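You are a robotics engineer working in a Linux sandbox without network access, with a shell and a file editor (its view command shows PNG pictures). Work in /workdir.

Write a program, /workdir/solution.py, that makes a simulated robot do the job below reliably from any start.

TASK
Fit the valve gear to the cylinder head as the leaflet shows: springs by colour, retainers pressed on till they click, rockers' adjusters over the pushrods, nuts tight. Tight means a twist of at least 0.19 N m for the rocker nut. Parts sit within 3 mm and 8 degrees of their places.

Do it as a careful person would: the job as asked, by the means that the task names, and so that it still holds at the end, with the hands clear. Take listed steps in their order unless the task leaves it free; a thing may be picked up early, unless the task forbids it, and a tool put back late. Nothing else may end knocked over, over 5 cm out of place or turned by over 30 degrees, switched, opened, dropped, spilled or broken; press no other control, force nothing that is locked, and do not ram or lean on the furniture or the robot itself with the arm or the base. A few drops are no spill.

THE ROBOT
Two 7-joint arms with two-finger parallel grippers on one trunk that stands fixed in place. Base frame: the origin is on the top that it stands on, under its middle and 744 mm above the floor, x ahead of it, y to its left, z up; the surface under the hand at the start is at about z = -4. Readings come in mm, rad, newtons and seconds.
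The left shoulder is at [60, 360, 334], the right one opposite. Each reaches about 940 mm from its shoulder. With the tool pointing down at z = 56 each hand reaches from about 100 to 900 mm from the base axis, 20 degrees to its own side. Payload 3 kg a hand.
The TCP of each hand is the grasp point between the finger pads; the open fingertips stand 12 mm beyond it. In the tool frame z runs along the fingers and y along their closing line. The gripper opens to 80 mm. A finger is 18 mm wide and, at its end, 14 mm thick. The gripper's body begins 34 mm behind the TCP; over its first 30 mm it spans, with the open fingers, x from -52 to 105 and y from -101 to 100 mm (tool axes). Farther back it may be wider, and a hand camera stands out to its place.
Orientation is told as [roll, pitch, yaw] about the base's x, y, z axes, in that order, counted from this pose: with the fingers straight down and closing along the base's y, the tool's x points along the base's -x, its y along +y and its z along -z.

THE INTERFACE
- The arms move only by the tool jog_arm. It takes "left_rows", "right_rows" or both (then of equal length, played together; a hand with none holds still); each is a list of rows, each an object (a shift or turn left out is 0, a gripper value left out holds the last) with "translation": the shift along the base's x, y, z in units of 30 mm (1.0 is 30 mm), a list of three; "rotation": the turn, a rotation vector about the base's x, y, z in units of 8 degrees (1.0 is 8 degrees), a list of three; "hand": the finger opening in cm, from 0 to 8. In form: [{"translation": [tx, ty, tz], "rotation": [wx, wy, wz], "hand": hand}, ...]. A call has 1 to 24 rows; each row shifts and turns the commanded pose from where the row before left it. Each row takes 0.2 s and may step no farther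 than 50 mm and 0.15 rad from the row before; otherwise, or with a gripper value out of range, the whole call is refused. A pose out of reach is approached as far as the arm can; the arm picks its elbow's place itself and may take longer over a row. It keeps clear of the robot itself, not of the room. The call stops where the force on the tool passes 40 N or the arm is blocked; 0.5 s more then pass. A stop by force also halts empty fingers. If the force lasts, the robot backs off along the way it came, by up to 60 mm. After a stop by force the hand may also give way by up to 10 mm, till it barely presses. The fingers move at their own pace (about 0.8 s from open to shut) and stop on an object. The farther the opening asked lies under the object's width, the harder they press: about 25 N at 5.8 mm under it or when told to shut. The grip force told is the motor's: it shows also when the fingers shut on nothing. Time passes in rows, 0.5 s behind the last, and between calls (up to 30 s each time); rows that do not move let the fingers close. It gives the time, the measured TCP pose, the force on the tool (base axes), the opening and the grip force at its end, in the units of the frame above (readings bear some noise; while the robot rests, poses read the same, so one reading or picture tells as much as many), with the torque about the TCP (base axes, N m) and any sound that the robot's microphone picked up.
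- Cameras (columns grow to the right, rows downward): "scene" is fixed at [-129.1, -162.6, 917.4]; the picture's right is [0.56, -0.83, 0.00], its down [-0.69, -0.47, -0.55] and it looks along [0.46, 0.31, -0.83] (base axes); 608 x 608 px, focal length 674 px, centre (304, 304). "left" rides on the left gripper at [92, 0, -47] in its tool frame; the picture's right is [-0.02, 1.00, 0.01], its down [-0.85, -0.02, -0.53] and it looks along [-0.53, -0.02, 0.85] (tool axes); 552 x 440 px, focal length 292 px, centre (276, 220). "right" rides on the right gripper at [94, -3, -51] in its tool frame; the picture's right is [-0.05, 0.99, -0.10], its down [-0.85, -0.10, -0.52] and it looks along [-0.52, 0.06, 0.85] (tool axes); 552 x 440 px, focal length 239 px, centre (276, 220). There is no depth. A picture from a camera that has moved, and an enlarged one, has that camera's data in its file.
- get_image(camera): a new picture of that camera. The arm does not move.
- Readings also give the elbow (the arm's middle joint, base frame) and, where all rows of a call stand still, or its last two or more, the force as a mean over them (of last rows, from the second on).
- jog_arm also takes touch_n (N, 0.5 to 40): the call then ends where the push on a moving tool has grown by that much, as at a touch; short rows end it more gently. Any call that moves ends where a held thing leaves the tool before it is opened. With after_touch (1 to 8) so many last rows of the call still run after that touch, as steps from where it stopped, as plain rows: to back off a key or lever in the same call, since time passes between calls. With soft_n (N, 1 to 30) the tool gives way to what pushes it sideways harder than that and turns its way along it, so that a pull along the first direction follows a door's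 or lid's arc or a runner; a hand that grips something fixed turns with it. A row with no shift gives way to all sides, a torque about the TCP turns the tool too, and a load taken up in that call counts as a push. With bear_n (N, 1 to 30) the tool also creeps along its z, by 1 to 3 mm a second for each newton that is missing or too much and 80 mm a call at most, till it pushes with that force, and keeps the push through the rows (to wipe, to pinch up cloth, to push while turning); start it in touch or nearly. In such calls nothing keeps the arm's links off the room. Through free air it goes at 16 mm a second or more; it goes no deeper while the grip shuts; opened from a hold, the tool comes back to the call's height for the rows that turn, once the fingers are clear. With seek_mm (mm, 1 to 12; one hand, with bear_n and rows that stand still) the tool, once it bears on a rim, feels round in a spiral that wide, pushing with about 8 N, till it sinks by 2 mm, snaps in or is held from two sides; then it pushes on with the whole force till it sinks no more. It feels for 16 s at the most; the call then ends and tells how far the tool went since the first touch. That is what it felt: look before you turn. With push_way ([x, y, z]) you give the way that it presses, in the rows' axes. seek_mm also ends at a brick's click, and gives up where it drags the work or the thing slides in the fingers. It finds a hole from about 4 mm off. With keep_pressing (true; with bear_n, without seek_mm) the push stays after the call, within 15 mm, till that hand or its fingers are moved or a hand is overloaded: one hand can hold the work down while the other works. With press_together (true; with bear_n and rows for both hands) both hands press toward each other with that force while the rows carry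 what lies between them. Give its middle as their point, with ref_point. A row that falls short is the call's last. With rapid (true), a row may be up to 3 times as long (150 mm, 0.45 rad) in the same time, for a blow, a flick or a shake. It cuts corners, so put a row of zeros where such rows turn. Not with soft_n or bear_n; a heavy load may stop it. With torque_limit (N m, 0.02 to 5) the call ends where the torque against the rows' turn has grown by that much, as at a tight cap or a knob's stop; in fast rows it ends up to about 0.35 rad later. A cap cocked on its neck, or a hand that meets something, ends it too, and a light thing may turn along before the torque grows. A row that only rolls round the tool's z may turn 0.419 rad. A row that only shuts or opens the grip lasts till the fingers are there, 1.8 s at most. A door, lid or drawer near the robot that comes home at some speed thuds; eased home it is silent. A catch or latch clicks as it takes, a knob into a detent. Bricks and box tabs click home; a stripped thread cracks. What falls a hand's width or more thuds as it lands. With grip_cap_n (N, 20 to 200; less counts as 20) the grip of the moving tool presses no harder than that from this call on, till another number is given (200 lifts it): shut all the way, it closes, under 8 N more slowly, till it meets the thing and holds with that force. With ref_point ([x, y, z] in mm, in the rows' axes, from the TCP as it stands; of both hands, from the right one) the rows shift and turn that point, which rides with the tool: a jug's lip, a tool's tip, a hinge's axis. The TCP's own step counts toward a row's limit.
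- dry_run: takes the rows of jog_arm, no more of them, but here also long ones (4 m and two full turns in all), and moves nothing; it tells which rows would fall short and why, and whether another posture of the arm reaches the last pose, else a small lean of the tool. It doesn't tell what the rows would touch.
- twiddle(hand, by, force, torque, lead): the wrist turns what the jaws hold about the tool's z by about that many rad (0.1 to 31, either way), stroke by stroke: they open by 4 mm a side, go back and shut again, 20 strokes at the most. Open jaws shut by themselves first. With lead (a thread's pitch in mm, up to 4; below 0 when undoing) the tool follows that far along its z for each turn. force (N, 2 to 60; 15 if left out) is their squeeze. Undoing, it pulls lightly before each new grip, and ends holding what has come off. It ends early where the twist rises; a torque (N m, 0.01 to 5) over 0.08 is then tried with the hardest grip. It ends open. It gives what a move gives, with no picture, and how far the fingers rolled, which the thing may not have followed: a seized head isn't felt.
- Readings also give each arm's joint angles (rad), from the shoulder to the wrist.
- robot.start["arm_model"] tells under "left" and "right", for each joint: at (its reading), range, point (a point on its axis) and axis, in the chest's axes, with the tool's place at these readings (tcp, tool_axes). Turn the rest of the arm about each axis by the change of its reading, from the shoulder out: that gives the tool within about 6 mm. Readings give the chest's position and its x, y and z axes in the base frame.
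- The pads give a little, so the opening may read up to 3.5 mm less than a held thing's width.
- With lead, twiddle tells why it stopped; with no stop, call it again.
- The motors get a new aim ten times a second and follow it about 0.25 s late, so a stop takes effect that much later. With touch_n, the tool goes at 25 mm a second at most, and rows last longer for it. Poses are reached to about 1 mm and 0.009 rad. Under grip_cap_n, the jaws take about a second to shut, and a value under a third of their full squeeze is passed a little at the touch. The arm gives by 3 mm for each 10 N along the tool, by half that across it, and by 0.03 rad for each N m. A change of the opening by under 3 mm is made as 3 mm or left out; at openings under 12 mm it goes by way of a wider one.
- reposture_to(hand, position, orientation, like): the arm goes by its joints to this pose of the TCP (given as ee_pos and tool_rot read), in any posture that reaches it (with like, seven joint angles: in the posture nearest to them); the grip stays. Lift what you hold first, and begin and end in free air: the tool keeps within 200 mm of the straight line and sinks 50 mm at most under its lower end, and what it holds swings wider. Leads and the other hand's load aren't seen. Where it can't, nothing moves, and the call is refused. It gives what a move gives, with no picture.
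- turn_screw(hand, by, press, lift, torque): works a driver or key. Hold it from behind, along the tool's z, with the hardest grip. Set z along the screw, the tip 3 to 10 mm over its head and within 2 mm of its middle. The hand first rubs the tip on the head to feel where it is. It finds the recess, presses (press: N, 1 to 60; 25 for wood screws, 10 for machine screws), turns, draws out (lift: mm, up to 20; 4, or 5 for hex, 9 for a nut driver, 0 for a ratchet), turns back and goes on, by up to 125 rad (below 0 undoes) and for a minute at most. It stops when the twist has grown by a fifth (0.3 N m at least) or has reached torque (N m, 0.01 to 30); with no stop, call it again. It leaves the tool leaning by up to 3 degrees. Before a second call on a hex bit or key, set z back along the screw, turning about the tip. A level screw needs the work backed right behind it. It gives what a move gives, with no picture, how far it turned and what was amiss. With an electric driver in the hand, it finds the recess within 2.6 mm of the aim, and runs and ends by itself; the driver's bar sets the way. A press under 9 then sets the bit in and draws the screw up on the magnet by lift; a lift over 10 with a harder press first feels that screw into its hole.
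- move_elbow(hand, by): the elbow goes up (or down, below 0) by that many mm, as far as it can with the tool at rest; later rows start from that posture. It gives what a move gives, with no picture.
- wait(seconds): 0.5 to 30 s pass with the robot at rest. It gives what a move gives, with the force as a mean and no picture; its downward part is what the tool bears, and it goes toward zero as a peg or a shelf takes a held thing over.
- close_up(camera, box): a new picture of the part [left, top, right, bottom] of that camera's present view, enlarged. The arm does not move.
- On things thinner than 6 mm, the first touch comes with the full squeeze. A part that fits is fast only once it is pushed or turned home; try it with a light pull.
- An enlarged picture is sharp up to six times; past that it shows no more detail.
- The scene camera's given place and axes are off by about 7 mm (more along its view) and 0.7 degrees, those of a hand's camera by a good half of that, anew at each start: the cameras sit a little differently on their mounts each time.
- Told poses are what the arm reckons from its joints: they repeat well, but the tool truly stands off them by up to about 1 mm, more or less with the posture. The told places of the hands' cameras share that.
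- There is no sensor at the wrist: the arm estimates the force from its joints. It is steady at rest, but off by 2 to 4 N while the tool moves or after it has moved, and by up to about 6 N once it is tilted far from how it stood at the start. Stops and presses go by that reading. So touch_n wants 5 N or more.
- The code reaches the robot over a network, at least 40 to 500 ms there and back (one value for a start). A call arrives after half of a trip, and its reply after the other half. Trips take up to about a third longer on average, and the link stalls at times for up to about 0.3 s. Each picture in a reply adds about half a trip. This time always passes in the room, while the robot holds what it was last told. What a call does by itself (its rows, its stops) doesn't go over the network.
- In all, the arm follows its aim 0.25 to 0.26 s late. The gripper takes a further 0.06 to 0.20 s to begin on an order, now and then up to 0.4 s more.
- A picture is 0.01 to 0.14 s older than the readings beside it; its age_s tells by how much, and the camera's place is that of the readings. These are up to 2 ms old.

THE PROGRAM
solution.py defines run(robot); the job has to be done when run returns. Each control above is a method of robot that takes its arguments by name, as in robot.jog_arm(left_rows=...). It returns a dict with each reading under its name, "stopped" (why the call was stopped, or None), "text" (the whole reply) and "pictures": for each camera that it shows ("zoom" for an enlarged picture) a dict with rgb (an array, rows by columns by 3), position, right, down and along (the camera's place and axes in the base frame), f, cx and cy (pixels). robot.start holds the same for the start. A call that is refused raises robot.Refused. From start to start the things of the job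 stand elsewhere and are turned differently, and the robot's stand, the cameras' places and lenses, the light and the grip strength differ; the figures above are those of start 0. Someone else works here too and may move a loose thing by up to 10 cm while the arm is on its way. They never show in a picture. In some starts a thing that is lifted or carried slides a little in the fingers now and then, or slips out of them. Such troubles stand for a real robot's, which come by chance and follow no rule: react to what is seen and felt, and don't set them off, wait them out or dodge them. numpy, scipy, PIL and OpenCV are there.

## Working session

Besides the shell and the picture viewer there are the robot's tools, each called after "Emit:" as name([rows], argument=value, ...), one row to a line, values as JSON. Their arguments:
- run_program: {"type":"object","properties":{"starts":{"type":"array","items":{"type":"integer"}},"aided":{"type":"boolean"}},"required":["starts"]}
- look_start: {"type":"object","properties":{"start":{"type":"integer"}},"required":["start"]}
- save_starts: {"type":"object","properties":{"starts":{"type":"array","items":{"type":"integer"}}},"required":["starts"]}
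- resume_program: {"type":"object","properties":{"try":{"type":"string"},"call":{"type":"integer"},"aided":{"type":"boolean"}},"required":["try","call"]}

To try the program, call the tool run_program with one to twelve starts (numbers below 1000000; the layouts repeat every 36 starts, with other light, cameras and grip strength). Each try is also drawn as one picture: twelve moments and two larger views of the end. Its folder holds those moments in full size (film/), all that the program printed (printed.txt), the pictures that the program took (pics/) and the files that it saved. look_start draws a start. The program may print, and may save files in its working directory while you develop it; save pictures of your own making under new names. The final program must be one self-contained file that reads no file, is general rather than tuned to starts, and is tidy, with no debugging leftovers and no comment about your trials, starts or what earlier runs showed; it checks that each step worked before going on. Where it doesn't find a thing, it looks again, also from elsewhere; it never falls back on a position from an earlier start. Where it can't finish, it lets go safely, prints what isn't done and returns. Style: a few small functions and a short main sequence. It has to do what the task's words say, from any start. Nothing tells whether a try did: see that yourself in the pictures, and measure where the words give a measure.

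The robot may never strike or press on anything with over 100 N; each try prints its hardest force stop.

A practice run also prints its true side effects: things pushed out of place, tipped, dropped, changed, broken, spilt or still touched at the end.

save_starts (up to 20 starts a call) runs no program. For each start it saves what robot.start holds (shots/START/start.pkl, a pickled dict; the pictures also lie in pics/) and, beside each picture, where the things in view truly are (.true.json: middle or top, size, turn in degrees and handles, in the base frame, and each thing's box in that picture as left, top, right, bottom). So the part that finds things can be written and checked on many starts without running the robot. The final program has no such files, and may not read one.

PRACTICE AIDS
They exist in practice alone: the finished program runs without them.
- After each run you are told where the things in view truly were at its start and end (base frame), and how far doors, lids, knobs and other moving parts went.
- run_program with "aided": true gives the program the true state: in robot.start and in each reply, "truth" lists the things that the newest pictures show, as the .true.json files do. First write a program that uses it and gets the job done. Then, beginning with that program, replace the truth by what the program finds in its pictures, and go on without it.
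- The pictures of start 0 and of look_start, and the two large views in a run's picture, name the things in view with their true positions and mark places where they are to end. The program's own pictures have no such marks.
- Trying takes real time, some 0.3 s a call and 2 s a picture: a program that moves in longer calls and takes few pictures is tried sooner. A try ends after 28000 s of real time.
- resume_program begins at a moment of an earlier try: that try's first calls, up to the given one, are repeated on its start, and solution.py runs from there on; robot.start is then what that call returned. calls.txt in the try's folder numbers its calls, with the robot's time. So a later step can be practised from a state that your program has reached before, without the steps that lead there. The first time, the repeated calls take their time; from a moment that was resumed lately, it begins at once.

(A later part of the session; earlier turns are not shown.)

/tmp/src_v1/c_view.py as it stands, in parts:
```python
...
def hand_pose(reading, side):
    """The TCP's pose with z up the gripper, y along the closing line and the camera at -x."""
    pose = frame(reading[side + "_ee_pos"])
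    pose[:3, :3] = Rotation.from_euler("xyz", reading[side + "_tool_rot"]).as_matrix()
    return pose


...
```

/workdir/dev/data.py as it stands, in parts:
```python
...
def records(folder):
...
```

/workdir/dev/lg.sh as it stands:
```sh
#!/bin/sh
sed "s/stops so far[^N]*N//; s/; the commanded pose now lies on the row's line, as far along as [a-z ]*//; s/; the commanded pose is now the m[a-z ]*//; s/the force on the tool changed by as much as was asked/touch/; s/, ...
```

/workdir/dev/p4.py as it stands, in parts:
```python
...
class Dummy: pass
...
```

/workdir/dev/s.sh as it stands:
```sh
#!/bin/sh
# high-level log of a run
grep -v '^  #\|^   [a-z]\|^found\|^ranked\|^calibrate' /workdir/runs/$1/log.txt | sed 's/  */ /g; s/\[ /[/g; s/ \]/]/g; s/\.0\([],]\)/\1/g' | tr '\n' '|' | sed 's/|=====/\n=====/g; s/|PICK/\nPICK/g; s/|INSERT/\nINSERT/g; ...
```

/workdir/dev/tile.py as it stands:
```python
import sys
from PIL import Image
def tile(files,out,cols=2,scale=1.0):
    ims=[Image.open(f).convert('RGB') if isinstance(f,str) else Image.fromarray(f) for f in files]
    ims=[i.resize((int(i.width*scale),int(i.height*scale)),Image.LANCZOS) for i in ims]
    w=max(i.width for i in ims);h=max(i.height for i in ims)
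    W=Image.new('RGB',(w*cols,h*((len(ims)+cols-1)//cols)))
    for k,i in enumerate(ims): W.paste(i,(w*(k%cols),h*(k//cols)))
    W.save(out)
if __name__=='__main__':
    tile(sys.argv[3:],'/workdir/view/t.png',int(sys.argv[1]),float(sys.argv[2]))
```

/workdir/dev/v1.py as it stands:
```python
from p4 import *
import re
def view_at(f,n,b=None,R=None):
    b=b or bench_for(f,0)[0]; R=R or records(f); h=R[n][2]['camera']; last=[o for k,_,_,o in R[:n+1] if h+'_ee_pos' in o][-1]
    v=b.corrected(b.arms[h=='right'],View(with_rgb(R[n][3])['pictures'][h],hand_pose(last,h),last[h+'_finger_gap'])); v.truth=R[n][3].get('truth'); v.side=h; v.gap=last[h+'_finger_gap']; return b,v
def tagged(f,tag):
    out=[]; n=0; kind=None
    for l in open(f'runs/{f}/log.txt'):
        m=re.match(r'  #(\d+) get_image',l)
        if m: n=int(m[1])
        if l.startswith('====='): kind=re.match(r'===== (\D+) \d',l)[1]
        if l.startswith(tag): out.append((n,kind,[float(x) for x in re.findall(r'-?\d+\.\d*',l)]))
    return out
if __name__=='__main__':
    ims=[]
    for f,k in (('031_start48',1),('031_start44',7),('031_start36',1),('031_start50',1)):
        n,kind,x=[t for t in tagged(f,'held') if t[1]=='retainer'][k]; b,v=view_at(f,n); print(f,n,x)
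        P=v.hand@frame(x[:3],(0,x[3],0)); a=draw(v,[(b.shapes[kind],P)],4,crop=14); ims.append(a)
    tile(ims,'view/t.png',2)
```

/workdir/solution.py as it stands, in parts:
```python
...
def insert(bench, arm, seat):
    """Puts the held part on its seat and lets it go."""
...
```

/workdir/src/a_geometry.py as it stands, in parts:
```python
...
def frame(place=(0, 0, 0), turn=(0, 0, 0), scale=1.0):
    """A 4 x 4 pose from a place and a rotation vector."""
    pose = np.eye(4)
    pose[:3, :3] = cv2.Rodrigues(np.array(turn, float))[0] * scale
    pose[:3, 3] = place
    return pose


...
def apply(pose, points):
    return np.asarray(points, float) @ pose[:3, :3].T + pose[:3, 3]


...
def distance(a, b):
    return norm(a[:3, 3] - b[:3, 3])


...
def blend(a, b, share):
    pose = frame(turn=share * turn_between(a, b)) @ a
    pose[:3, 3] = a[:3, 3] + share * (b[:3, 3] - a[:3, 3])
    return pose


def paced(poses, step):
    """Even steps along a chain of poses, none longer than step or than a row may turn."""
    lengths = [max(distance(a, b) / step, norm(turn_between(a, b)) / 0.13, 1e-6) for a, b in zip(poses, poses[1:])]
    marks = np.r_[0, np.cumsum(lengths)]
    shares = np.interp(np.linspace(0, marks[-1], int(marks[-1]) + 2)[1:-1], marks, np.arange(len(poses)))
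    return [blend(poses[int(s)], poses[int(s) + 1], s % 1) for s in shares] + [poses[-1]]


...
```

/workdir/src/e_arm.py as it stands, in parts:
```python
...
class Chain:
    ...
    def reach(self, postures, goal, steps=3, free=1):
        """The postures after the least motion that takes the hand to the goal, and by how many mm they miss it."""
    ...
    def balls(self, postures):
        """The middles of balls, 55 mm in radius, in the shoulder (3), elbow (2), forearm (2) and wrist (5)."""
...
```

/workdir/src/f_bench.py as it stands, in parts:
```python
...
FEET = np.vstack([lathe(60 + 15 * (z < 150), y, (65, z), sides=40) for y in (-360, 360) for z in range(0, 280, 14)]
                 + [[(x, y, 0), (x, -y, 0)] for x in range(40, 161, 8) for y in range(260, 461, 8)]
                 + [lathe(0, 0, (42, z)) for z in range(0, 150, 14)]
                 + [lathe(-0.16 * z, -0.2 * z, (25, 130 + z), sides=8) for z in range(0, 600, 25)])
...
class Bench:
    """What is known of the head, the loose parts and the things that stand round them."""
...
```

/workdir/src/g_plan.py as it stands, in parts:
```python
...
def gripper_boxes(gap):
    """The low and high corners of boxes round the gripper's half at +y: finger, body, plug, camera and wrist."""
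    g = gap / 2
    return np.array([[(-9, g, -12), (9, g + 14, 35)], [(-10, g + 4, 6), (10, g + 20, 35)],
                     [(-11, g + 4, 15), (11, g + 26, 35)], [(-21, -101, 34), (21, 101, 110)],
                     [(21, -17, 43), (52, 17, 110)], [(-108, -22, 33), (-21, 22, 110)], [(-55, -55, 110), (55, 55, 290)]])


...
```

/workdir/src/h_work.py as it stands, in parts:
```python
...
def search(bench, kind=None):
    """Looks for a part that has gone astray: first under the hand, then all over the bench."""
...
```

```bash
cd /workdir; grep -l torque_limit runs/*/solution.py | head; cat > /tmp/a.py <<'EOF'
import sys; sys.path.insert(0,'/workdir/dev')
from data import *
import collections
for f in ('034_start50','034_start44','034_start48'):
    R=records(f); C=collections.Counter()
    for n,name,kw,o in R:
        if 'left_joint angles' in o: last=o
        if name=='dry_run' and 'short' in o['text']:
            t=o['text'][:260]
            if not C[t[:90]]: print(f,n,t,last['left_joint angles'],last['right_joint angles'],last['left_elbow'],last['right_ee_pos'],last['left_ee_pos'])
            C[t[:90]]+=1
EOF
python3 /tmp/a.py; dev/s.sh 034_start50 | sed -n '/===== retainer 4/,$p' | cut -c1-150 | head -8;  dev/lg.sh 034_start69 | sed -n '/===== rocker 4/,$p' | sed 's/  */ /g; s/{.position.*}//' | cut -c1-190 | head -24
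```

```text
runs/014_start0/solution.py
runs/020_start0/solution.py
034_start50 522 right hand would fall short: row 2, 3 (row 2: the arm would meet the robot's body; short by 45.0 mm and 0.0 rad; no clear posture reaches the last pose from here; it does with the tool turned by [0.035, 0.262, 0.0] rad about the base axes) [0.471, -1.237, -1.166, 2.428, -1.051, 1.571, 0.028] [1.288, 0.377, 0.054, 1.909, -0.023, 0.857, 1.463] [-162.1, 557.9, 468.1] [203.4, 248.3, 201.2] [289.8, 710.1, 300.1]
034_start44 1352 right hand would fall short: row 2, 3 (row 2: the arm would meet the robot's body; short by 30.0 mm and 0.0 rad; no clear posture reaches the last pose from here; it does with the tool turned by [-0.14, 0.175, -0.14] rad about the base axes) [0.473, -1.241, -1.166, 2.429, -1.056, 1.573, 0.03] [-0.222, -0.55, 0.232, 2.92, 0.162, 0.768, -1.456] [-162.0, 559.0, 467.0] [379.7, -368.3, 218.0] [289.9, 710.1, 300.2]
034_start44 1358 right hand would fall short: row 3 (row 3: the arm would meet the robot's body; short by 25.0 mm and 0.0 rad; no clear posture reaches the last pose from here; it does with the tool turned by [-0.052, 0.175, 0.192] rad about the base axes) [0.473, -1.241, -1.166, 2.429, -1.056, 1.573, 0.03] [-0.091, -0.541, 0.016, 2.923, 0.007, 0.756, 1.229] [-162.0, 559.0, 467.0] [379.7, -385.3, 218.5] [289.9, 710.0, 300.2]
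034_start48 734 right hand would fall short: row 3 (row 3: the arm would meet the robot's body; short by 28.0 mm and 0.0 rad; no clear posture reaches the last pose from here; it does with the tool turned by [-0.244, -0.087, 0.0] rad about the base axes) [0.471, -1.239, -1.166, 2.428, -1.051, 1.569, 0.026] [0.855, -0.489, 0.017, 2.941, 0.012, 0.689, -1.023] [-162.0, 558.2, 467.8] [266.7, -115.7, 200.6] [289.7, 710.5, 300.0]
===== rocker 4 call 662 t 1136.1
 #663 jog r t=1138.3 [304.6, -131.8, 201.9] [0.002, -0.002, 0.052] F[0.4, 1.5, 1.2] Tz-0.13 g27.9/0.1
 #664 jog r t=1139.2 [304.7, -131.7, 202.0] [0.0, -0.002, 0.052] F[0.3, 1.6, 1.1] Tz-0.13 g27.9/0.1
ranked 38.0
PICK rocker 4 right [ 219.76 -384.02 0.01] lean 0.1 hand z [0.39 0.52 0.76] gap 35 held [ 1.82 0. -8.31] 0.67
 #665 jog r t=1140.8 [304.7, -131.6, 202.1] [-0.004, 0.002, 0.052] F[-0.2, 1.5, 0.2] Tz-0.03 g35.1/0.0
 #666 rep l t=1141.7  [291.1, 710.3, 299.8] [-0.003, 0.0, 0.197] F[0.8, 1.0, 1.8] Tz0.11 g19.3/0.0
 #667 jog r t=1144.0 [377.1, -401.4, 202.1] [0.0, -0.002, 0.932] F[0.4, 0.4, 1.5] Tz-0.16 g35.1/0.0
 #668 rep r t=1145.5  [377.4, -401.3, 202.4] [0.0, 0.0, 0.93] F[1.2, 1.3, 0.3] Tz-0.11 g35.1/0.0
 #669 rep r t=1146.8  [377.3, -401.2, 202.2] [0.0, 0.0, 0.93] F[0.6, 2.1, -0.6] Tz-0.06 g35.1/0.1
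 #670 dry_run r every row is in reach
 #671 jog r t=1148.9 [362.8, -398.3, 202.6] [-0.004, 0.7, 0.923] F[2.5, 2.1, 1.1] Tz-0.1 g35.1/0.1
 TRUE ([220.0, -384.0, 2.0], -17.0, 0)
recheck rocker [ 219.76 -384.02 0.01] [ 220.54 -383.96 -0.55] 0.02 0.78
settled [ 220.68 -384.33 0.31] 0.02 0.79
 #673 jog r t=1159.6 {'touch_n': 12} [222.3, -381.4, 39.8] [-0.004, 0.698, 0.921] F[2.0, 1.5, 1.7] Tz-0.14 g35.1/0.0
 TRUE ([220.0, -384.0, 2.0], -17.0, 0)
near [ 220.53 -383.88 -0.74] 0.01 0.77 0.75 q [-0.23 0.13 0.36 3.01 -0.83 0.74 0.04]
 #675 jog r t=1161.2 [222.5, -380.6, 30.4] [-0.004, 0.698, 0.923] F[0.5, 1.4, 0.8] Tz-0.07 g35.1/0.0
 #676 jog r t=1162.9 {'touch_n': 7} [223.1, -380.8, 17.3] [-0.009, 0.698, 0.92] F[1.0, 1.7, 0.7] Tz0.02 g35.1/0.0 stopped in row 5: the force on the tool passed its limit at 58 N (the readin
PRINT Trying again, as the fingers met something.
 #677 jog r t=1167.1 [222.8, -380.6, 66.9] [-0.001, 0.7, 0.922] F[2.7, 1.4, 0.8] Tz-0.25 g35.1/0.0 
 #678 jog r t=1170.0 [377.7, -400.2, 201.9] [0.005, 0.002, 0.921] F[0.6, 2.0, 0.4] Tz-0.08 g35.1/0.1 
ranked 43.5bash: dev/s.sh: Permission denied
```

```bash
cd /workdir; chmod +x dev/s.sh; cat > /tmp/a.py <<'EOF'
import sys; sys.path.insert(0,'/workdir/dev')
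from p4 import *
import re
np.set_printoptions(precision=2,suppress=True,linewidth=200)
out=[]; seen=set()
for f in ('034_start50','034_start44','034_start48','034_start69'):
    R=records(f); r=Dummy(); r.start=R[0][3]; b=Bench(r)
    for n,name,kw,o in R:
        if 'left_joint angles' in o: last=o
        if name=='dry_run':
            h='left' if 'left_rows' in kw else 'right'; arm=b.arms[h=='right']; P=hand_pose(last,h); path=[P]
            for row in kw[h+'_rows']:
                Q=frame(turn=np.radians(8)*np.array(row['rotation']))@P; Q[:3,3]=P[:3,3]+30*np.array(row['translation']); P=Q; path.append(P)
            m=re.search(r'\(row (\d).*short by ([\d.]+)',o['text'])
            if m: path=path[:int(m[1])+1]; P=path[-1]=blend(path[-1],path[-2],float(m[2])/distance(*path[-2:]))
            key=(f,h,tuple((P[:3,3]/4).round()))
            if key in seen: continue
            seen.add(key)
            F=FEET[FEET[:,2]>5]; L=apply(inv(P),F); L[:,1]=abs(L[:,1]); D=np.array([norm(L-np.clip(L,lo,hi),axis=1) for lo,hi in gripper_boxes(30)[3:]])
            q=np.array([last[h+'_joint angles']])
            for p in paced(path,20): q=arm.chain.reach(q,p)[0]
            B=arm.chain.balls(q)[0]; db=cKDTree(F).query(B[5:])[0]
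            out.append((D.min(),f'{"FAIL" if m else "ok  "} {f[9:]} {n} {h[0]} {P[:3,3].round()} z{P[:3,2]} x{P[:3,0]} body/plug/cam/wrist {D.min(1).round()} at {F[D.min(0).argmin()].round()} balls {db.min():.0f} self {norm(B[:3,None]-B[7:],axis=2).min():.0f} q4 {q[0,3]:.2f}'))
for _,s in sorted(out)[:16]: print(s)
print(*[s for _,s in sorted(out)[16:] if 'FAIL' in s],sep='\n')
EOF
python3 /tmp/a.py
```

```text
FAIL 44 1358 r [ 227. -373.   44.] z[ 0.18 -0.69  0.7 ] x[ 0.18 -0.67 -0.72] body/plug/cam/wrist [11. 94. 56. 66.] at [ 128. -399.   84.] balls 98 self 146 q4 2.98
ok   48 762 r [ 156. -247.   19.] z[-0.23  0.73  0.64] x[-0.19  0.61 -0.77] body/plug/cam/wrist [32. 95. 33. 11.] at [ 25. -34. 140.] balls 86 self 242 q4 2.90
ok   48 743 l [ 173. -247.    4.] z[-0.01  0.03  1.  ] x[-0.95 -0.3  -0.  ] body/plug/cam/wrist [41. 33. 94. 12.] at [ 128. -321.  126.] balls 88 self 483 q4 1.88
FAIL 50 522 r [203. 248. 103.] z[ 0. -0.  1.] x[ 0.99 -0.11 -0.  ] body/plug/cam/wrist [ 53. 114.  16.  42.] at [ 95. 298. 140.] balls 116 self 537 q4 1.93
FAIL 48 734 r [ 155. -247.   46.] z[-0.23  0.73  0.65] x[-0.2   0.61 -0.76] body/plug/cam/wrist [30. 94. 33. 16.] at [ 17. -10. 180.] balls 97 self 220 q4 2.95
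FAIL 44 1352 r [ 246. -365.   72.] z[0.19 0.7  0.69] x[ 0.18  0.67 -0.72] body/plug/cam/wrist [ 17. 106.  80.  86.] at [ 137. -340.  112.] balls 151 self 169 q4 3.00
ok   69 670 r [ 222. -381.    8.] z[0.39 0.52 0.76] x[ 0.46  0.61 -0.64] body/plug/cam/wrist [18. 96. 44. 60.] at [ 128. -321.   42.] balls 147 self 234 q4 2.93
FAIL 50 575 r [204. 247.  62.] z[-0.  0.  1.] x[-0.97 -0.24 -0.  ] body/plug/cam/wrist [ 21.  66. 102.  40.] at [140. 350. 140.] balls 117 self 537 q4 1.92
FAIL 50 589 r [203. 247.  73.] z[-0.  0.  1.] x[-0.97 -0.24  0.  ] body/plug/cam/wrist [ 21.  65. 102.  40.] at [140. 350. 140.] balls 117 self 536 q4 1.92
FAIL 50 533 r [203. 247.  76.] z[0. 0. 1.] x[-0.97 -0.24  0.  ] body/plug/cam/wrist [ 21.  66. 102.  40.] at [140. 350. 112.] balls 117 self 535 q4 1.93
FAIL 50 645 r [204. 248.  79.] z[ 0. -0.  1.] x[-0.97 -0.24  0.  ] body/plug/cam/wrist [ 22.  66. 102.  40.] at [140. 350. 126.] balls 117 self 535 q4 1.93
FAIL 50 701 r [204. 247.  82.] z[ 0. -0.  1.] x[-0.97 -0.24 -0.  ] body/plug/cam/wrist [ 22.  66. 103.  40.] at [140. 350. 126.] balls 117 self 535 q4 1.93
ok   48 622 r [179.  15.   4.] z[-0.    0.02  1.  ] x[ 0.96  0.28 -0.  ] body/plug/cam/wrist [112. 155.  27.  78.] at [ 42.   0. 112.] balls 138 self 332 q4 2.67
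ok   48 607 r [179.  15.   6.] z[-0.3  -0.04  0.95] x[-0.91 -0.29 -0.3 ] body/plug/cam/wrist [ 81.  53. 121.  32.] at [ 40.  13. 140.] balls 92 self 359 q4 2.55
ok   44 635 l [ 179. -237.   30.] z[-0.01 -0.01  1.  ] x[-0.84 -0.54 -0.01] body/plug/cam/wrist [ 66.  40. 110.  32.] at [ 128. -321.  140.] balls 102 self 470 q4 1.91
ok   48 349 r [305. 218.  24.] z[-0.29  0.32  0.9 ] x[-0.6   0.67 -0.43] body/plug/cam/wrist [127. 110. 172.  35.] at [118. 330. 266.] balls 118 self 598 q4 1.65
```

View /workdir/runs/034_start44/film.png

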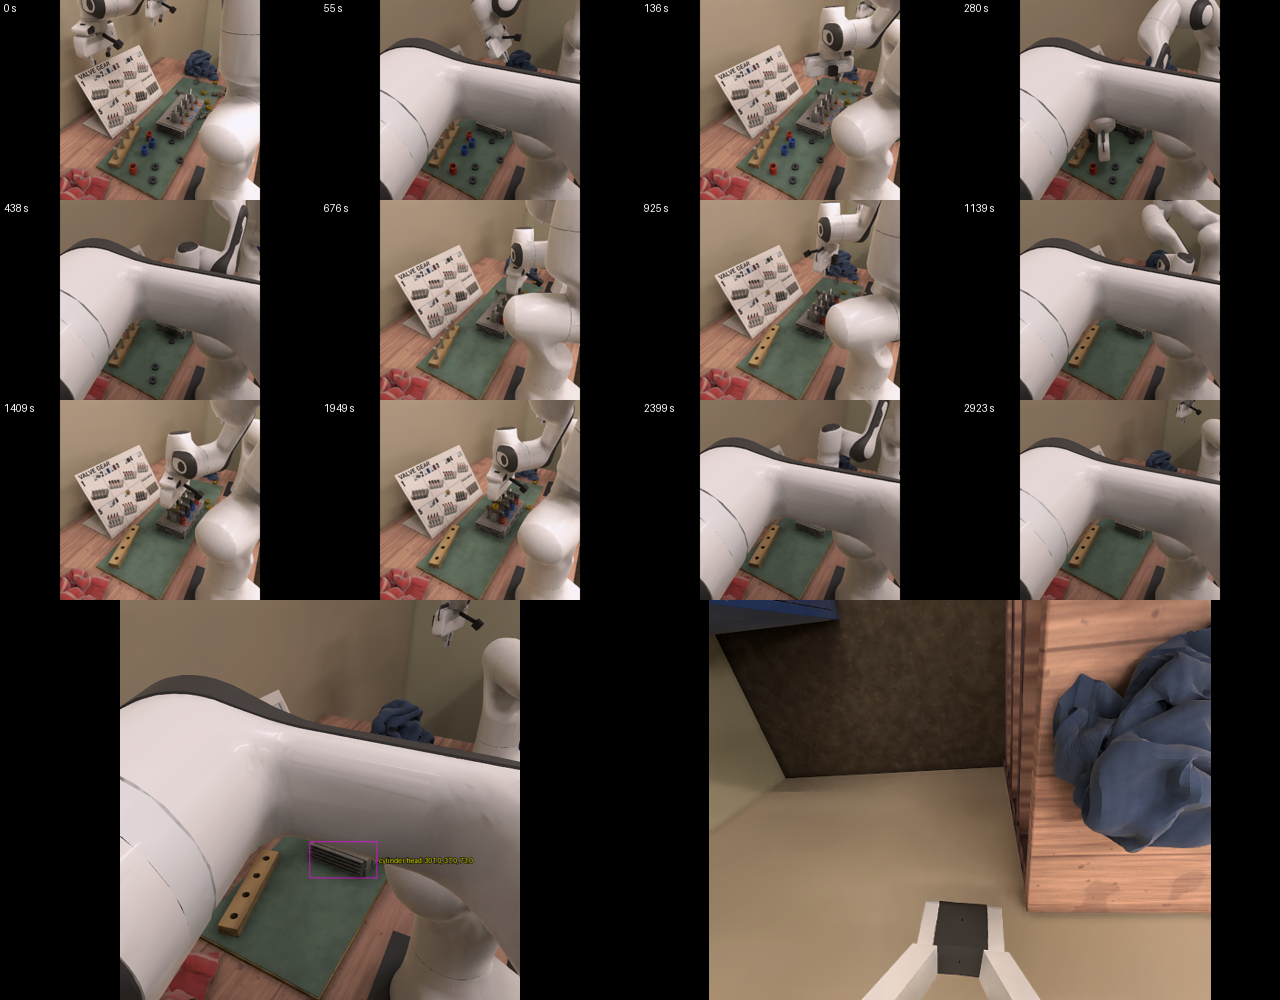

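```bash
cd /workdir; for k in 48 50; do dev/lg.sh 034_start$k | grep -v ' rep \|dry_run' | sed 's/  */ /g; s/(the readings.*//; s/the force on the tool passed its limit//' | grep -B14 -A0 'PRINT.*\(met some\|missed\|slipped\)' | grep -v 'jog [lr] t=[0-9.]* \[' | cut -c1-170; done
```

```text
ranked 43.8
PICK retainer 4 right [305.93 216.28 7.93] lean 0.22 hand z [-0.29 0.32 0.9 ] gap 37 held [ 5.56 0. -15.9 ] 0.65
 TRUE ([299.0, 139.0, 89.0], 42.0, 0)
recheck retainer [305.93 216.28 7.93] [306.29 215.98 7.5 ] 0.2 0.69
settled [306.71 215.78 7.56] 0.0 0.56
 #352 jog r t=632.6 {'touch_n': 12} [304.3, 217.7, 53.9] [0.0, 0.452, 2.358] F[-1.3, 0.2, -1.8] Tz0.25 g36.2/0.1
 TRUE ([299.0, 139.0, 89.0], 42.0, 0)
near [306.75 214.68 7.76] 0.0 0.61 0.42 q [ 1.24 0.75 0.03 1.69 -0.51 0.98 -0.75]
 #355 jog r t=636.0 {'touch_n': 7} [304.9, 217.7, 32.1] [0.0, 0.445, 2.358] F[-1.9, 1.1, -3.5] Tz0.21 g36.2/0.1 stopped in row 5: touch
PRINT Trying again, as the fingers met something.
--
ranked 27.9
PICK rocker 3 right [195.15 20.09 -0.66] lean 0.06 hand z [-0.3 -0.03 0.95] gap 39 held [-13.87 -0.42 -12.01] 0.32
 TRUE ([195.0, 21.0, 3.0], -164.0, 0)
recheck rocker [195.15 20.09 -0.66] [193.62 19.44 -2.79] 0.16 0.9
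settled [194.24 19.92 -1.16] 0.12 0.78
 #610 jog r t=1062.1 {'touch_n': 12} [178.6, 15.1, 37.7] [0.05, 0.299, -2.846] F[-2.8, 1.8, -1.8] Tz0.16 g39.0/0.1
 TRUE ([195.0, 21.0, 3.0], -164.0, 0)
near [194.94 20.19 -0.93] 0.02 0.85 0.86 q [ 1.02 0.31 0.17 2.62 -1.36 0.32 -0.93]
 #613 jog r t=1065.3 {'touch_n': 7} [178.5, 16.0, 17.0] [0.013, 0.3, -2.849] F[-1.3, 1.7, -0.9] Tz0.07 g39.0/0.3 stopped in row 5: touch
PRINT Trying again, as the fingers met something.
--
PICK rocker 4 left [ 156.7 -251.81 -1.33] lean 0.03 hand z [-0.01 0.03 1. ] gap 38 held [16.8 -0.01 -5.02] 0.0
 TRUE ([157.0, -252.0, 3.0], -163.0, 0)
recheck rocker [ 156.7 -251.81 -1.33] [ 157.04 -251.29 -0.83] 0.03 0.76
settled [ 156.7 -251.78 -1.39] 0.04 0.78
 #746 jog l t=1299.2 {'touch_n': 12} [172.9, -246.0, 35.9] [0.044, 0.004, -2.828] F[-0.6, 0.2, 0.5] Tz-0.01 g38.0/0.1
 TRUE ([157.0, -252.0, 3.0], -163.0, 0)
near [ 157.43 -251.13 0.48] 0.02 0.72 0.52 q [ 0.83 0.78 0.55 1.92 -0.72 0.6 -0.98]
 #749 jog l t=1302.7 {'touch_n': 7} [174.5, -246.1, 14.2] [0.004, -0.002, -2.843] F[-0.8, -1.0, 0.3] Tz0.04 g38.0/0.5 stopped in row 5: touch
PRINT Trying again, as the fingers met something.
 TRUE ([351.0, 361.0, 27.0], 37.0, 0)
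recheck blue spring [350.64 361.23 27.07] [350.56 361.15 27.47] 0.0 0.86
 #193 jog l t=363.5 {'touch_n': 12} [351.9, 361.4, 76.8] [0.0, 0.15, 0.0] F[0.2, -0.8, 0.1] Tz-0.09 g35.0/0.1
 TRUE ([351.0, 361.0, 27.0], 37.0, 0)
near [350.68 361.32 26.92] 0.0 0.83 0.83 q [-0.03 -0.03 0.02 2.96 -0. 0.36 -0. ]
 #196 jog l t=366.6 {'touch_n': 7} [352.1, 361.2, 49.5] [0.0, 0.15, 0.0] F[-0.6, -1.1, 0.8] Tz-0.12 g35.0/0.0
 #197 jog l t=368.1 {'touch_n': 6} [352.2, 361.5, 44.9] [0.0, 0.15, 0.0] F[0.7, -1.8, 0.6] Tz-0.19 g35.0/0.1
gap 22.2 23.0 23.0 [0.52 0.18 0.14]
PRINT Trying again, as the part slipped out of the fingers.
--
 TRUE ([390.0, -63.0, 15.0], 15.0, 0)
recheck retainer [390.29 -61.34 21.87] [390.22 -64.03 21.1 ] 0.0 0.73
 #396 jog r t=737.6 {'touch_n': 12} [390.2, -61.7, 63.8] [0.0, 0.004, 1.573] F[-0.2, -0.4, 1.1] Tz0.05 g35.5/0.0
 TRUE ([390.0, -63.0, 15.0], 15.0, 0)
near [390.02 -65.33 25.66] 0.0 0.36 0.23 q [ 0.72 0.28 0.01 2.57 -0.02 0.3 -0.82]
 #399 jog r t=740.6 {'touch_n': 7} [389.7, -65.4, 40.7] [0.0, 0.004, 1.573] F[1.5, -1.0, 2.2] Tz0.15 g35.5/0.0
 #400 jog r t=742.0 {'touch_n': 6} [389.9, -65.4, 35.3] [0.0, 0.002, 1.573] F[0.6, -1.4, 1.3] Tz0.16 g35.5/0.1
gap 0.0 24.0 24.0 [-0.12 -0.07 0.07]
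PRINT Trying again, as the grip missed.
```

```bash
cd /workdir; cat > /tmp/a.py <<'EOF'
import sys; sys.path.insert(0,'/workdir/dev')
from v1 import *
import collections
F=[f.split('/')[-1] for f in sorted(glob.glob(f'runs/{sys.argv[1]}_*'))]
for tag,fn in (('short',lambda x:x[2]),('sought',lambda x:x[2]),('gap',lambda x:x[0]-x[1]),('pressed',lambda x:x[0]),('confirm',lambda x:10*x[-1]),('held',lambda x:10*x[-1]),('rests',lambda x:10*x[-1])):
  S=collections.defaultdict(list)
  for f in F:
    for n,kind,x in tagged(f,tag): S[(kind or '?').split()[-1]].append(fn(x))
  for k in S: v=np.sort(np.round(S[k],1)); print(tag,k,len(v),*(v if len(v)<9 else [*v[:4],'..',np.median(v).round(1),'..',*v[-4:]]))
EOF
cp /tmp/a.py dev/st.py; python3 dev/st.py 034; grep -h "limit at" runs/034_start4[48]/log.txt | grep -v bear_n | cut -c1-70,120-220
```

```text
short spring 16 -0.8 -0.7 -0.7 -0.6 .. -0.4 .. -0.2 -0.1 0.0 -0.0
short retainer 15 1.4 1.7 1.8 1.8 .. 2.0 .. 2.4 2.7 2.8 10.0
short pushrod 12 -0.8 -0.7 -0.6 -0.5 .. -0.4 .. -0.1 -0.0 0.4 0.6
short rocker 11 -0.8 -0.7 -0.7 -0.6 .. -0.5 .. -0.5 -0.1 0.6 0.8
short nut 9 6.8 7.0 7.0 7.2 .. 7.3 .. 7.7 8.0 8.1 8.4
sought retainer 1 2.4
gap spring 18 -1.1 -1.1 -1.1 -1.1 .. -1.0 .. -0.5 -0.5 -0.5 -0.5
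gap retainer 21 -24.0 -1.6 -1.5 -1.4 .. -1.0 .. -0.7 -0.7 -0.6 -0.5
gap pushrod 13 -1.1 -1.1 -1.1 -1.1 .. -0.9 .. -0.9 -0.9 -0.8 -0.8
gap rocker 13 -0.5 -0.5 -0.4 -0.4 .. -0.3 .. -0.3 -0.2 -0.1 -0.1
gap nut 9 -1.9 -1.4 -1.4 -1.4 .. -1.4 .. -1.2 -1.1 -1.1 -1.1
pressed retainer 15 -0.8 -0.7 0.3 0.3 .. 0.6 .. 1.2 1.3 1.3 1.4
confirm spring 16 7.6 7.9 7.9 7.9 .. 8.0 .. 8.5 8.5 8.6 8.8
confirm retainer 15 4.2 4.3 4.9 5.3 .. 5.8 .. 6.3 6.5 6.6 7.2
confirm pushrod 12 6.4 6.6 6.8 6.8 .. 7.1 .. 7.5 7.6 7.6 7.8
confirm rocker 11 5.8 5.9 6.1 6.2 .. 6.3 .. 6.6 6.7 7.0 7.1
confirm nut 21 3.6 4.3 5.0 5.0 .. 6.0 .. 6.4 6.5 7.5 7.6
held spring 66 5.0 5.3 6.0 6.0 .. 7.2 .. 8.3 8.3 8.5 8.5
held retainer 70 4.5 5.4 5.6 6.3 .. 7.5 .. 8.3 8.5 8.6 8.6
held pushrod 50 2.9 3.2 5.0 5.4 .. 7.3 .. 8.4 8.4 8.5 8.6
held rocker 48 4.1 4.5 4.8 4.8 .. 5.6 .. 6.7 6.8 6.8 7.1
held nut 36 4.3 4.4 5.0 5.3 .. 6.4 .. 6.9 6.9 7.2 7.2
rests retainer 5 5.3 5.8 5.8 6.3 6.5
rests pushrod 1 4.7
rests nut 1 7.1
rests rocker 2 8.1 9.2
rests spring 1 7.4
  #996 jog l t=1730.7 {'touch_n': 6} [296.7, 68.0, 153.9] [0.0, 0.0, - so far: 21, the hardest at 55 N stopped in row 8 (left hand): the force on the tool passed its limit
  #927 jog l t=1730.8 {'touch_n': 6} [331.1, 138.5, 138.4] [0.0, 0.002ops so far: 5, the hardest at 64 N stopped in row 9 (left hand): the force on the tool passed its lim
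  #981 jog l t=1822.1 {'touch_n': 6} [331.6, 137.8, 138.5] [0.0, -0.00ops so far: 14, the hardest at 65 N stopped in row 9 (left hand): the force on the tool passed its li
  #1029 jog l t=1902.2 {'touch_n': 6} [331.0, 138.4, 138.5] [0.0, 0.00tops so far: 23, the hardest at 65 N stopped in row 9 (left hand): the force on the tool passed its l
  #1058 jog l t=1954.5 {'touch_n': 6} [332.0, 139.4, 138.5] [0.0, 0.00tops so far: 29, the hardest at 65 N stopped in row 8 (left hand): the force on the tool passed its l
  #1243 jog l t=2469.6 {'touch_n': 6} [330.7, 33.0, 138.2] [0.002, 0.0ops so far: 31, the hardest at 65 N stopped in row 9 (left hand): the force on the tool passed its li
```

```bash
cd /workdir; ls src dev; wc -l src/*; cat src/a_*.py src/b_*.py
```

```text
dev:
C0.pkl
base.py
c1.py
cal.pkl
chain.py
col.pkl
core.py
data.py
dims.py
e1.py
e10.py
e10h.py
e11.py
e12.py
e13.py
e2.py
e3.py
e4.py
e5.py
e6.py
e7.py
e8.py
e9.py
ed.py
g1.py
g2.py
g3.py
h0.py
h1.py
h2.py
h2b.py
h3.py
head.pkl
head2.pkl
head3.pkl
k1.py
k2.py
k3.py
k4.py
kin.py
l1.py
l2.py
lg.sh
lgn.sh
m1.py
m2.py
m3.py
m4.py
mk.py
p0.py
p1.py
p2.py
p3.py
p4.py
p5.py
q.py
r1.py
s.sh
s1.py
s2.py
src_bak1
src_bak2
st.py
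t1.py
t2.py
t3.py
t4.py
t5.py
t6.py
tile.py
v1.py
v2.py
v3.py
v4.py
v5.py
w1.py
wrap.py

src:
a_geometry.py
b_parts.py
c_view.py
d_find.py
e_arm.py
f_bench.py
g_plan.py
h_work.py
  129 src/a_geometry.py
   68 src/b_parts.py
  120 src/c_view.py
  196 src/d_find.py
  213 src/e_arm.py
  231 src/f_bench.py
  281 src/g_plan.py
  403 src/h_work.py
 1641 total
"""Fits the valve gear to the cylinder head: springs, retainers, pushrods, rockers and nuts.

Models of the head and the parts are fitted to the edges in the hand cameras' pictures. A part that
lies badly, or that the other arm has to fit, is first stood up on a free spot of the mat.
"""
import copy
import heapq
import itertools

import cv2
import numpy as np
from numpy.linalg import inv, norm
from scipy import ndimage
from scipy.spatial import ConvexHull, cKDTree
from scipy.spatial.transform import Rotation

# ---------------------------------------------------------------- geometry

UP = np.array([0.0, 0.0, 1.0])


def frame(place=(0, 0, 0), turn=(0, 0, 0), scale=1.0):
    """A 4 x 4 pose from a place and a rotation vector."""
    pose = np.eye(4)
    pose[:3, :3] = cv2.Rodrigues(np.array(turn, float))[0] * scale
    pose[:3, 3] = place
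    return pose


def turned(x=0.0, y=0.0, z=0.0):
    return frame(turn=(x, y, z))


def shifted(x=0.0, y=0.0, z=0.0):
    return frame((x, y, z))


def apply(pose, points):
    return np.asarray(points, float) @ pose[:3, :3].T + pose[:3, 3]


def unit(vector):
    return vector / norm(vector)


def distance(a, b):
    return norm(a[:3, 3] - b[:3, 3])


def turn_between(a, b):
    return Rotation.from_matrix(b[:3, :3] @ a[:3, :3].T).as_rotvec()


def yaw_of(pose):
    return np.arctan2(pose[1, 0] - pose[0, 1], pose[0, 0] + pose[1, 1])


def blend(a, b, share):
    pose = frame(turn=share * turn_between(a, b)) @ a
    pose[:3, 3] = a[:3, 3] + share * (b[:3, 3] - a[:3, 3])
    return pose


def paced(poses, step):
    """Even steps along a chain of poses, none longer than step or than a row may turn."""
    lengths = [max(distance(a, b) / step, norm(turn_between(a, b)) / 0.13, 1e-6) for a, b in zip(poses, poses[1:])]
    marks = np.r_[0, np.cumsum(lengths)]
    shares = np.interp(np.linspace(0, marks[-1], int(marks[-1]) + 2)[1:-1], marks, np.arange(len(poses)))
    return [blend(poses[int(s)], poses[int(s) + 1], s % 1) for s in shares] + [poses[-1]]


def box(x0, x1, y0, y1, z0, z1):
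    return np.array(list(itertools.product((x0, x1), (y0, y1), (z0, z1))), float)


def lathe(x, y, *profile, sides=20):
    """The corners of an upright turned solid, from (radius, height) pairs."""
    a = np.arange(sides) * 2 * np.pi / sides
    return np.vstack([np.c_[x + 1.01 * r * np.sin(a), y + 1.01 * r * np.cos(a), z + 0 * a] for r, z in profile])


def drum(x, y, radius, z0, z1, sides=20):
    return lathe(x, y, (radius, z0), (radius, z1), sides=sides)


class Shape:
    """A union of convex solids, with points strung along their edges."""

    def __init__(self, solids, spacing, floor=-np.inf):
        self.solids, self.corners, self.planes, rows = solids, np.vstack(solids), [], []
        for corners in solids:
            hull = ConvexHull(corners)
            normals = hull.equations[:, :3]
            self.planes.append(np.unique(hull.equations.round(5), axis=0))
            for i, k in np.ndindex(hull.neighbors.shape):
                j = hull.neighbors[i, k]
                if i < j and normals[i] @ normals[j] < 0.9999:
                    a, b = corners[np.delete(hull.simplices[i], k)]
                    count = int(norm(b - a) / spacing + 0.7)
                    rows += [(a + (n + 0.5) / count * (b - a), (b - a) / norm(b - a), normals[i], normals[j])
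                             for n in range(count)]
        self.points, self.tangents, self.left, self.right = np.array(
            [row for row in rows if row[0][2] > floor]).transpose(1, 0, 2)
        self.sharp = (self.left * self.right).sum(1) < 0.8
        self.middles = np.array([solid.mean(0) for solid in solids])
        self.radii = np.array([norm(solid - solid.mean(0), axis=1).max() for solid in solids])

    def hides(self, eye, points):
        """Which of the points the shape hides from the eye."""
        hidden = np.zeros(len(points), bool)
        rays, middles = points - eye, self.middles - eye
        lengths = norm(rays, axis=1)
        end = 1 - 0.6 / lengths
        aside = (middles ** 2).sum(1) - (middles @ rays.T / lengths).max(1, initial=0) ** 2
        for planes in itertools.compress(self.planes, aside < self.radii ** 2):
            slope = planes[:, :3] @ rays.T + 1e-9
            cut = -(planes[:, :3] @ eye + planes[:, 3])[:, None] / slope
            enter, leave = np.where(slope < 0, cut, 0).max(0), np.where(slope > 0, cut, 2).min(0)
            hidden |= (enter < leave - 1e-4) & (enter < end)
        return hidden

    def edges(self, eye):
        """The indices of the points on the creases and outlines that the eye sees."""
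        rays = eye - self.points
        a, b = (rays * self.left).sum(1) > 0, (rays * self.right).sum(1) > 0
        index = np.flatnonzero((a != b) | (self.sharp & a & b))
        return index[~self.hides(eye, self.points[index])]


# ---------------------------------------------------------------- the parts, in nominal mm
# The head's origin is the middle of its deck: x along the studs, y toward the pushrods.
# A part's origin is its middle, z up as it is fitted; a rocker's adjuster lies at +y.

STATIONS = (-78, -26, 26, 78)
SPAN = 32
LABEL_Y = -51.6
DECK = 46
BOARD = 11.5


def head_solids():
    solids = [box(-115.5, 115.5, -57.7, 57.7, -DECK, 0), box(-122.8, 122.8, -52, 64.8, -5.8, -3.3)]
    for x in STATIONS:
        solids += [box(x - 13.5, x + 13.5, -11.8, 11.8, 0, 40), drum(x, 0, 4, 40, 69),
                   box(x - 13.5, x - 10.6, -11.8, 11.8, 40, 43.2), box(x + 10.6, x + 13.5, -11.8, 11.8, 40, 43.2),
                   drum(x, -SPAN, 3.5, 5, 45), lathe(x, -SPAN, (7.6, 0), (7.6, 8.4), (5.8, 11.3)),
                   drum(x, SPAN, 6.5, -0.1, 0.02), box(x - 10.8, x + 10.8, -56.1, -47.2, -0.1, 0.1)]
    return solids


def rocker_solids():
    solids = [box(-10, 10, -12, 12, -9, 9), drum(0, 0, 4.5, -9.02, 9.02),
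              lathe(0, -SPAN, (5.4, -2.6), (6.9, -0.6), (6.9, 4.3), (5.4, 6.3)),
              lathe(0, SPAN, (5.1, -2.3), (6.1, -0.8), (6.1, 5.6), (5.1, 7.1)),
              drum(0, SPAN, 5.9, 7.1, 11.1, sides=6), drum(0, SPAN, 2.9, 11.1, 14.3, sides=10)]
    return solids + [np.vstack([box(-5.7, 5.7, 11.9 * s, 12 * s, -4, 7.5), box(-4.3, 4.3, 29 * s, 29.1 * s, -0.7, 5.6)])
                     for s in (-1, 1)]


SPRING = [drum(0, 0, 11.75, -16.9, 16.9), drum(0, 0, 8.2, -16.92, 16.92)]
SOLIDS = {
    "red spring": SPRING,
    "blue spring": SPRING,
    "retainer": [lathe(0, 0, (11.72, -4.5), (12.25, -4), (12.25, 4), (11.72, 4.5)), drum(0, 0, 5.07, -4.52, 4.52)],
    "pushrod": [lathe(0, 0, (5, -33), (6, -32), (6, 32), (5, 33))],
    "rocker": rocker_solids(),
    "nut": [drum(0, 0, 12.5, -3, 9), drum(0, 0, 8, -9, -3), drum(0, 0, 5, -9.02, 9.02)],
}
# A standing pushrod's sides mirror what is round them, so it is known by its top.
ROD_TOP = lathe(0, 0, (6, 24), (6, 32), (5, 33))
# Per step: the seat's y and z on the head, how far above it the part comes free, and how far it may rest when let go.
STEPS = {"spring": (-SPAN, 17, 46, 2.5), "retainer": (-SPAN, 38.5, 12, 4), "pushrod": (SPAN, 11, 22, 2.5),
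         "rocker": (0, 49, 30, 2), "nut": (0, 67, 12, 8.5)}
# How far above an upright part's middle the fingertips hold it.
HOLD = {"red spring": 6, "blue spring": 6, "retainer": -2.5, "pushrod": 18, "rocker": -3, "nut": -0.5}
# The lean from which a part that is let go still comes to stand.
RIGHTING = {"red spring": 0.42, "blue spring": 0.42, "retainer": 0.8, "pushrod": 0.06, "rocker": 0.65, "nut": 0.45}
# Mean and spread of log red/green, log green/blue and log brightness, against the grey of the deck.
TINTS = {
    "red spring": ((0.72, 0.06, -0.4), (0.2, 0.14, 0.6)),
    "blue spring": ((-0.38, -0.5, -0.4), (0.14, 0.15, 0.6)),
    "retainer": ((-0.04, -0.1, -0.5), (0.05, 0.08, 0.5)),
    "pushrod": ((0.02, 0.06, -0.1), (0.05, 0.08, 0.4)),
    "rocker": ((0.01, 0.04, -0.22), (0.05, 0.08, 0.52)),
    "nut": ((0.17, 0.72, -0.1), (0.1, 0.22, 0.6)),
    "paper": ((0.0, 0.02, 0.3), (0.06, 0.09, 0.3)),
    "red cloth": ((0.65, 0.12, -0.3), (0.16, 0.1, 0.7)),
    "blue cloth": ((-0.24, -0.33, -0.6), (0.09, 0.11, 0.7)),
    "mat": ((-0.19, 0.1, -0.25), (0.05, 0.07, 0.5)),
}


def part_shapes(scale):
    shapes = {kind: Shape([scale * solid for solid in solids], 1.5) for kind, solids in SOLIDS.items()}
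    return shapes | {"rod top": Shape([scale * ROD_TOP], 1.0, floor=24.2 * scale)}
```

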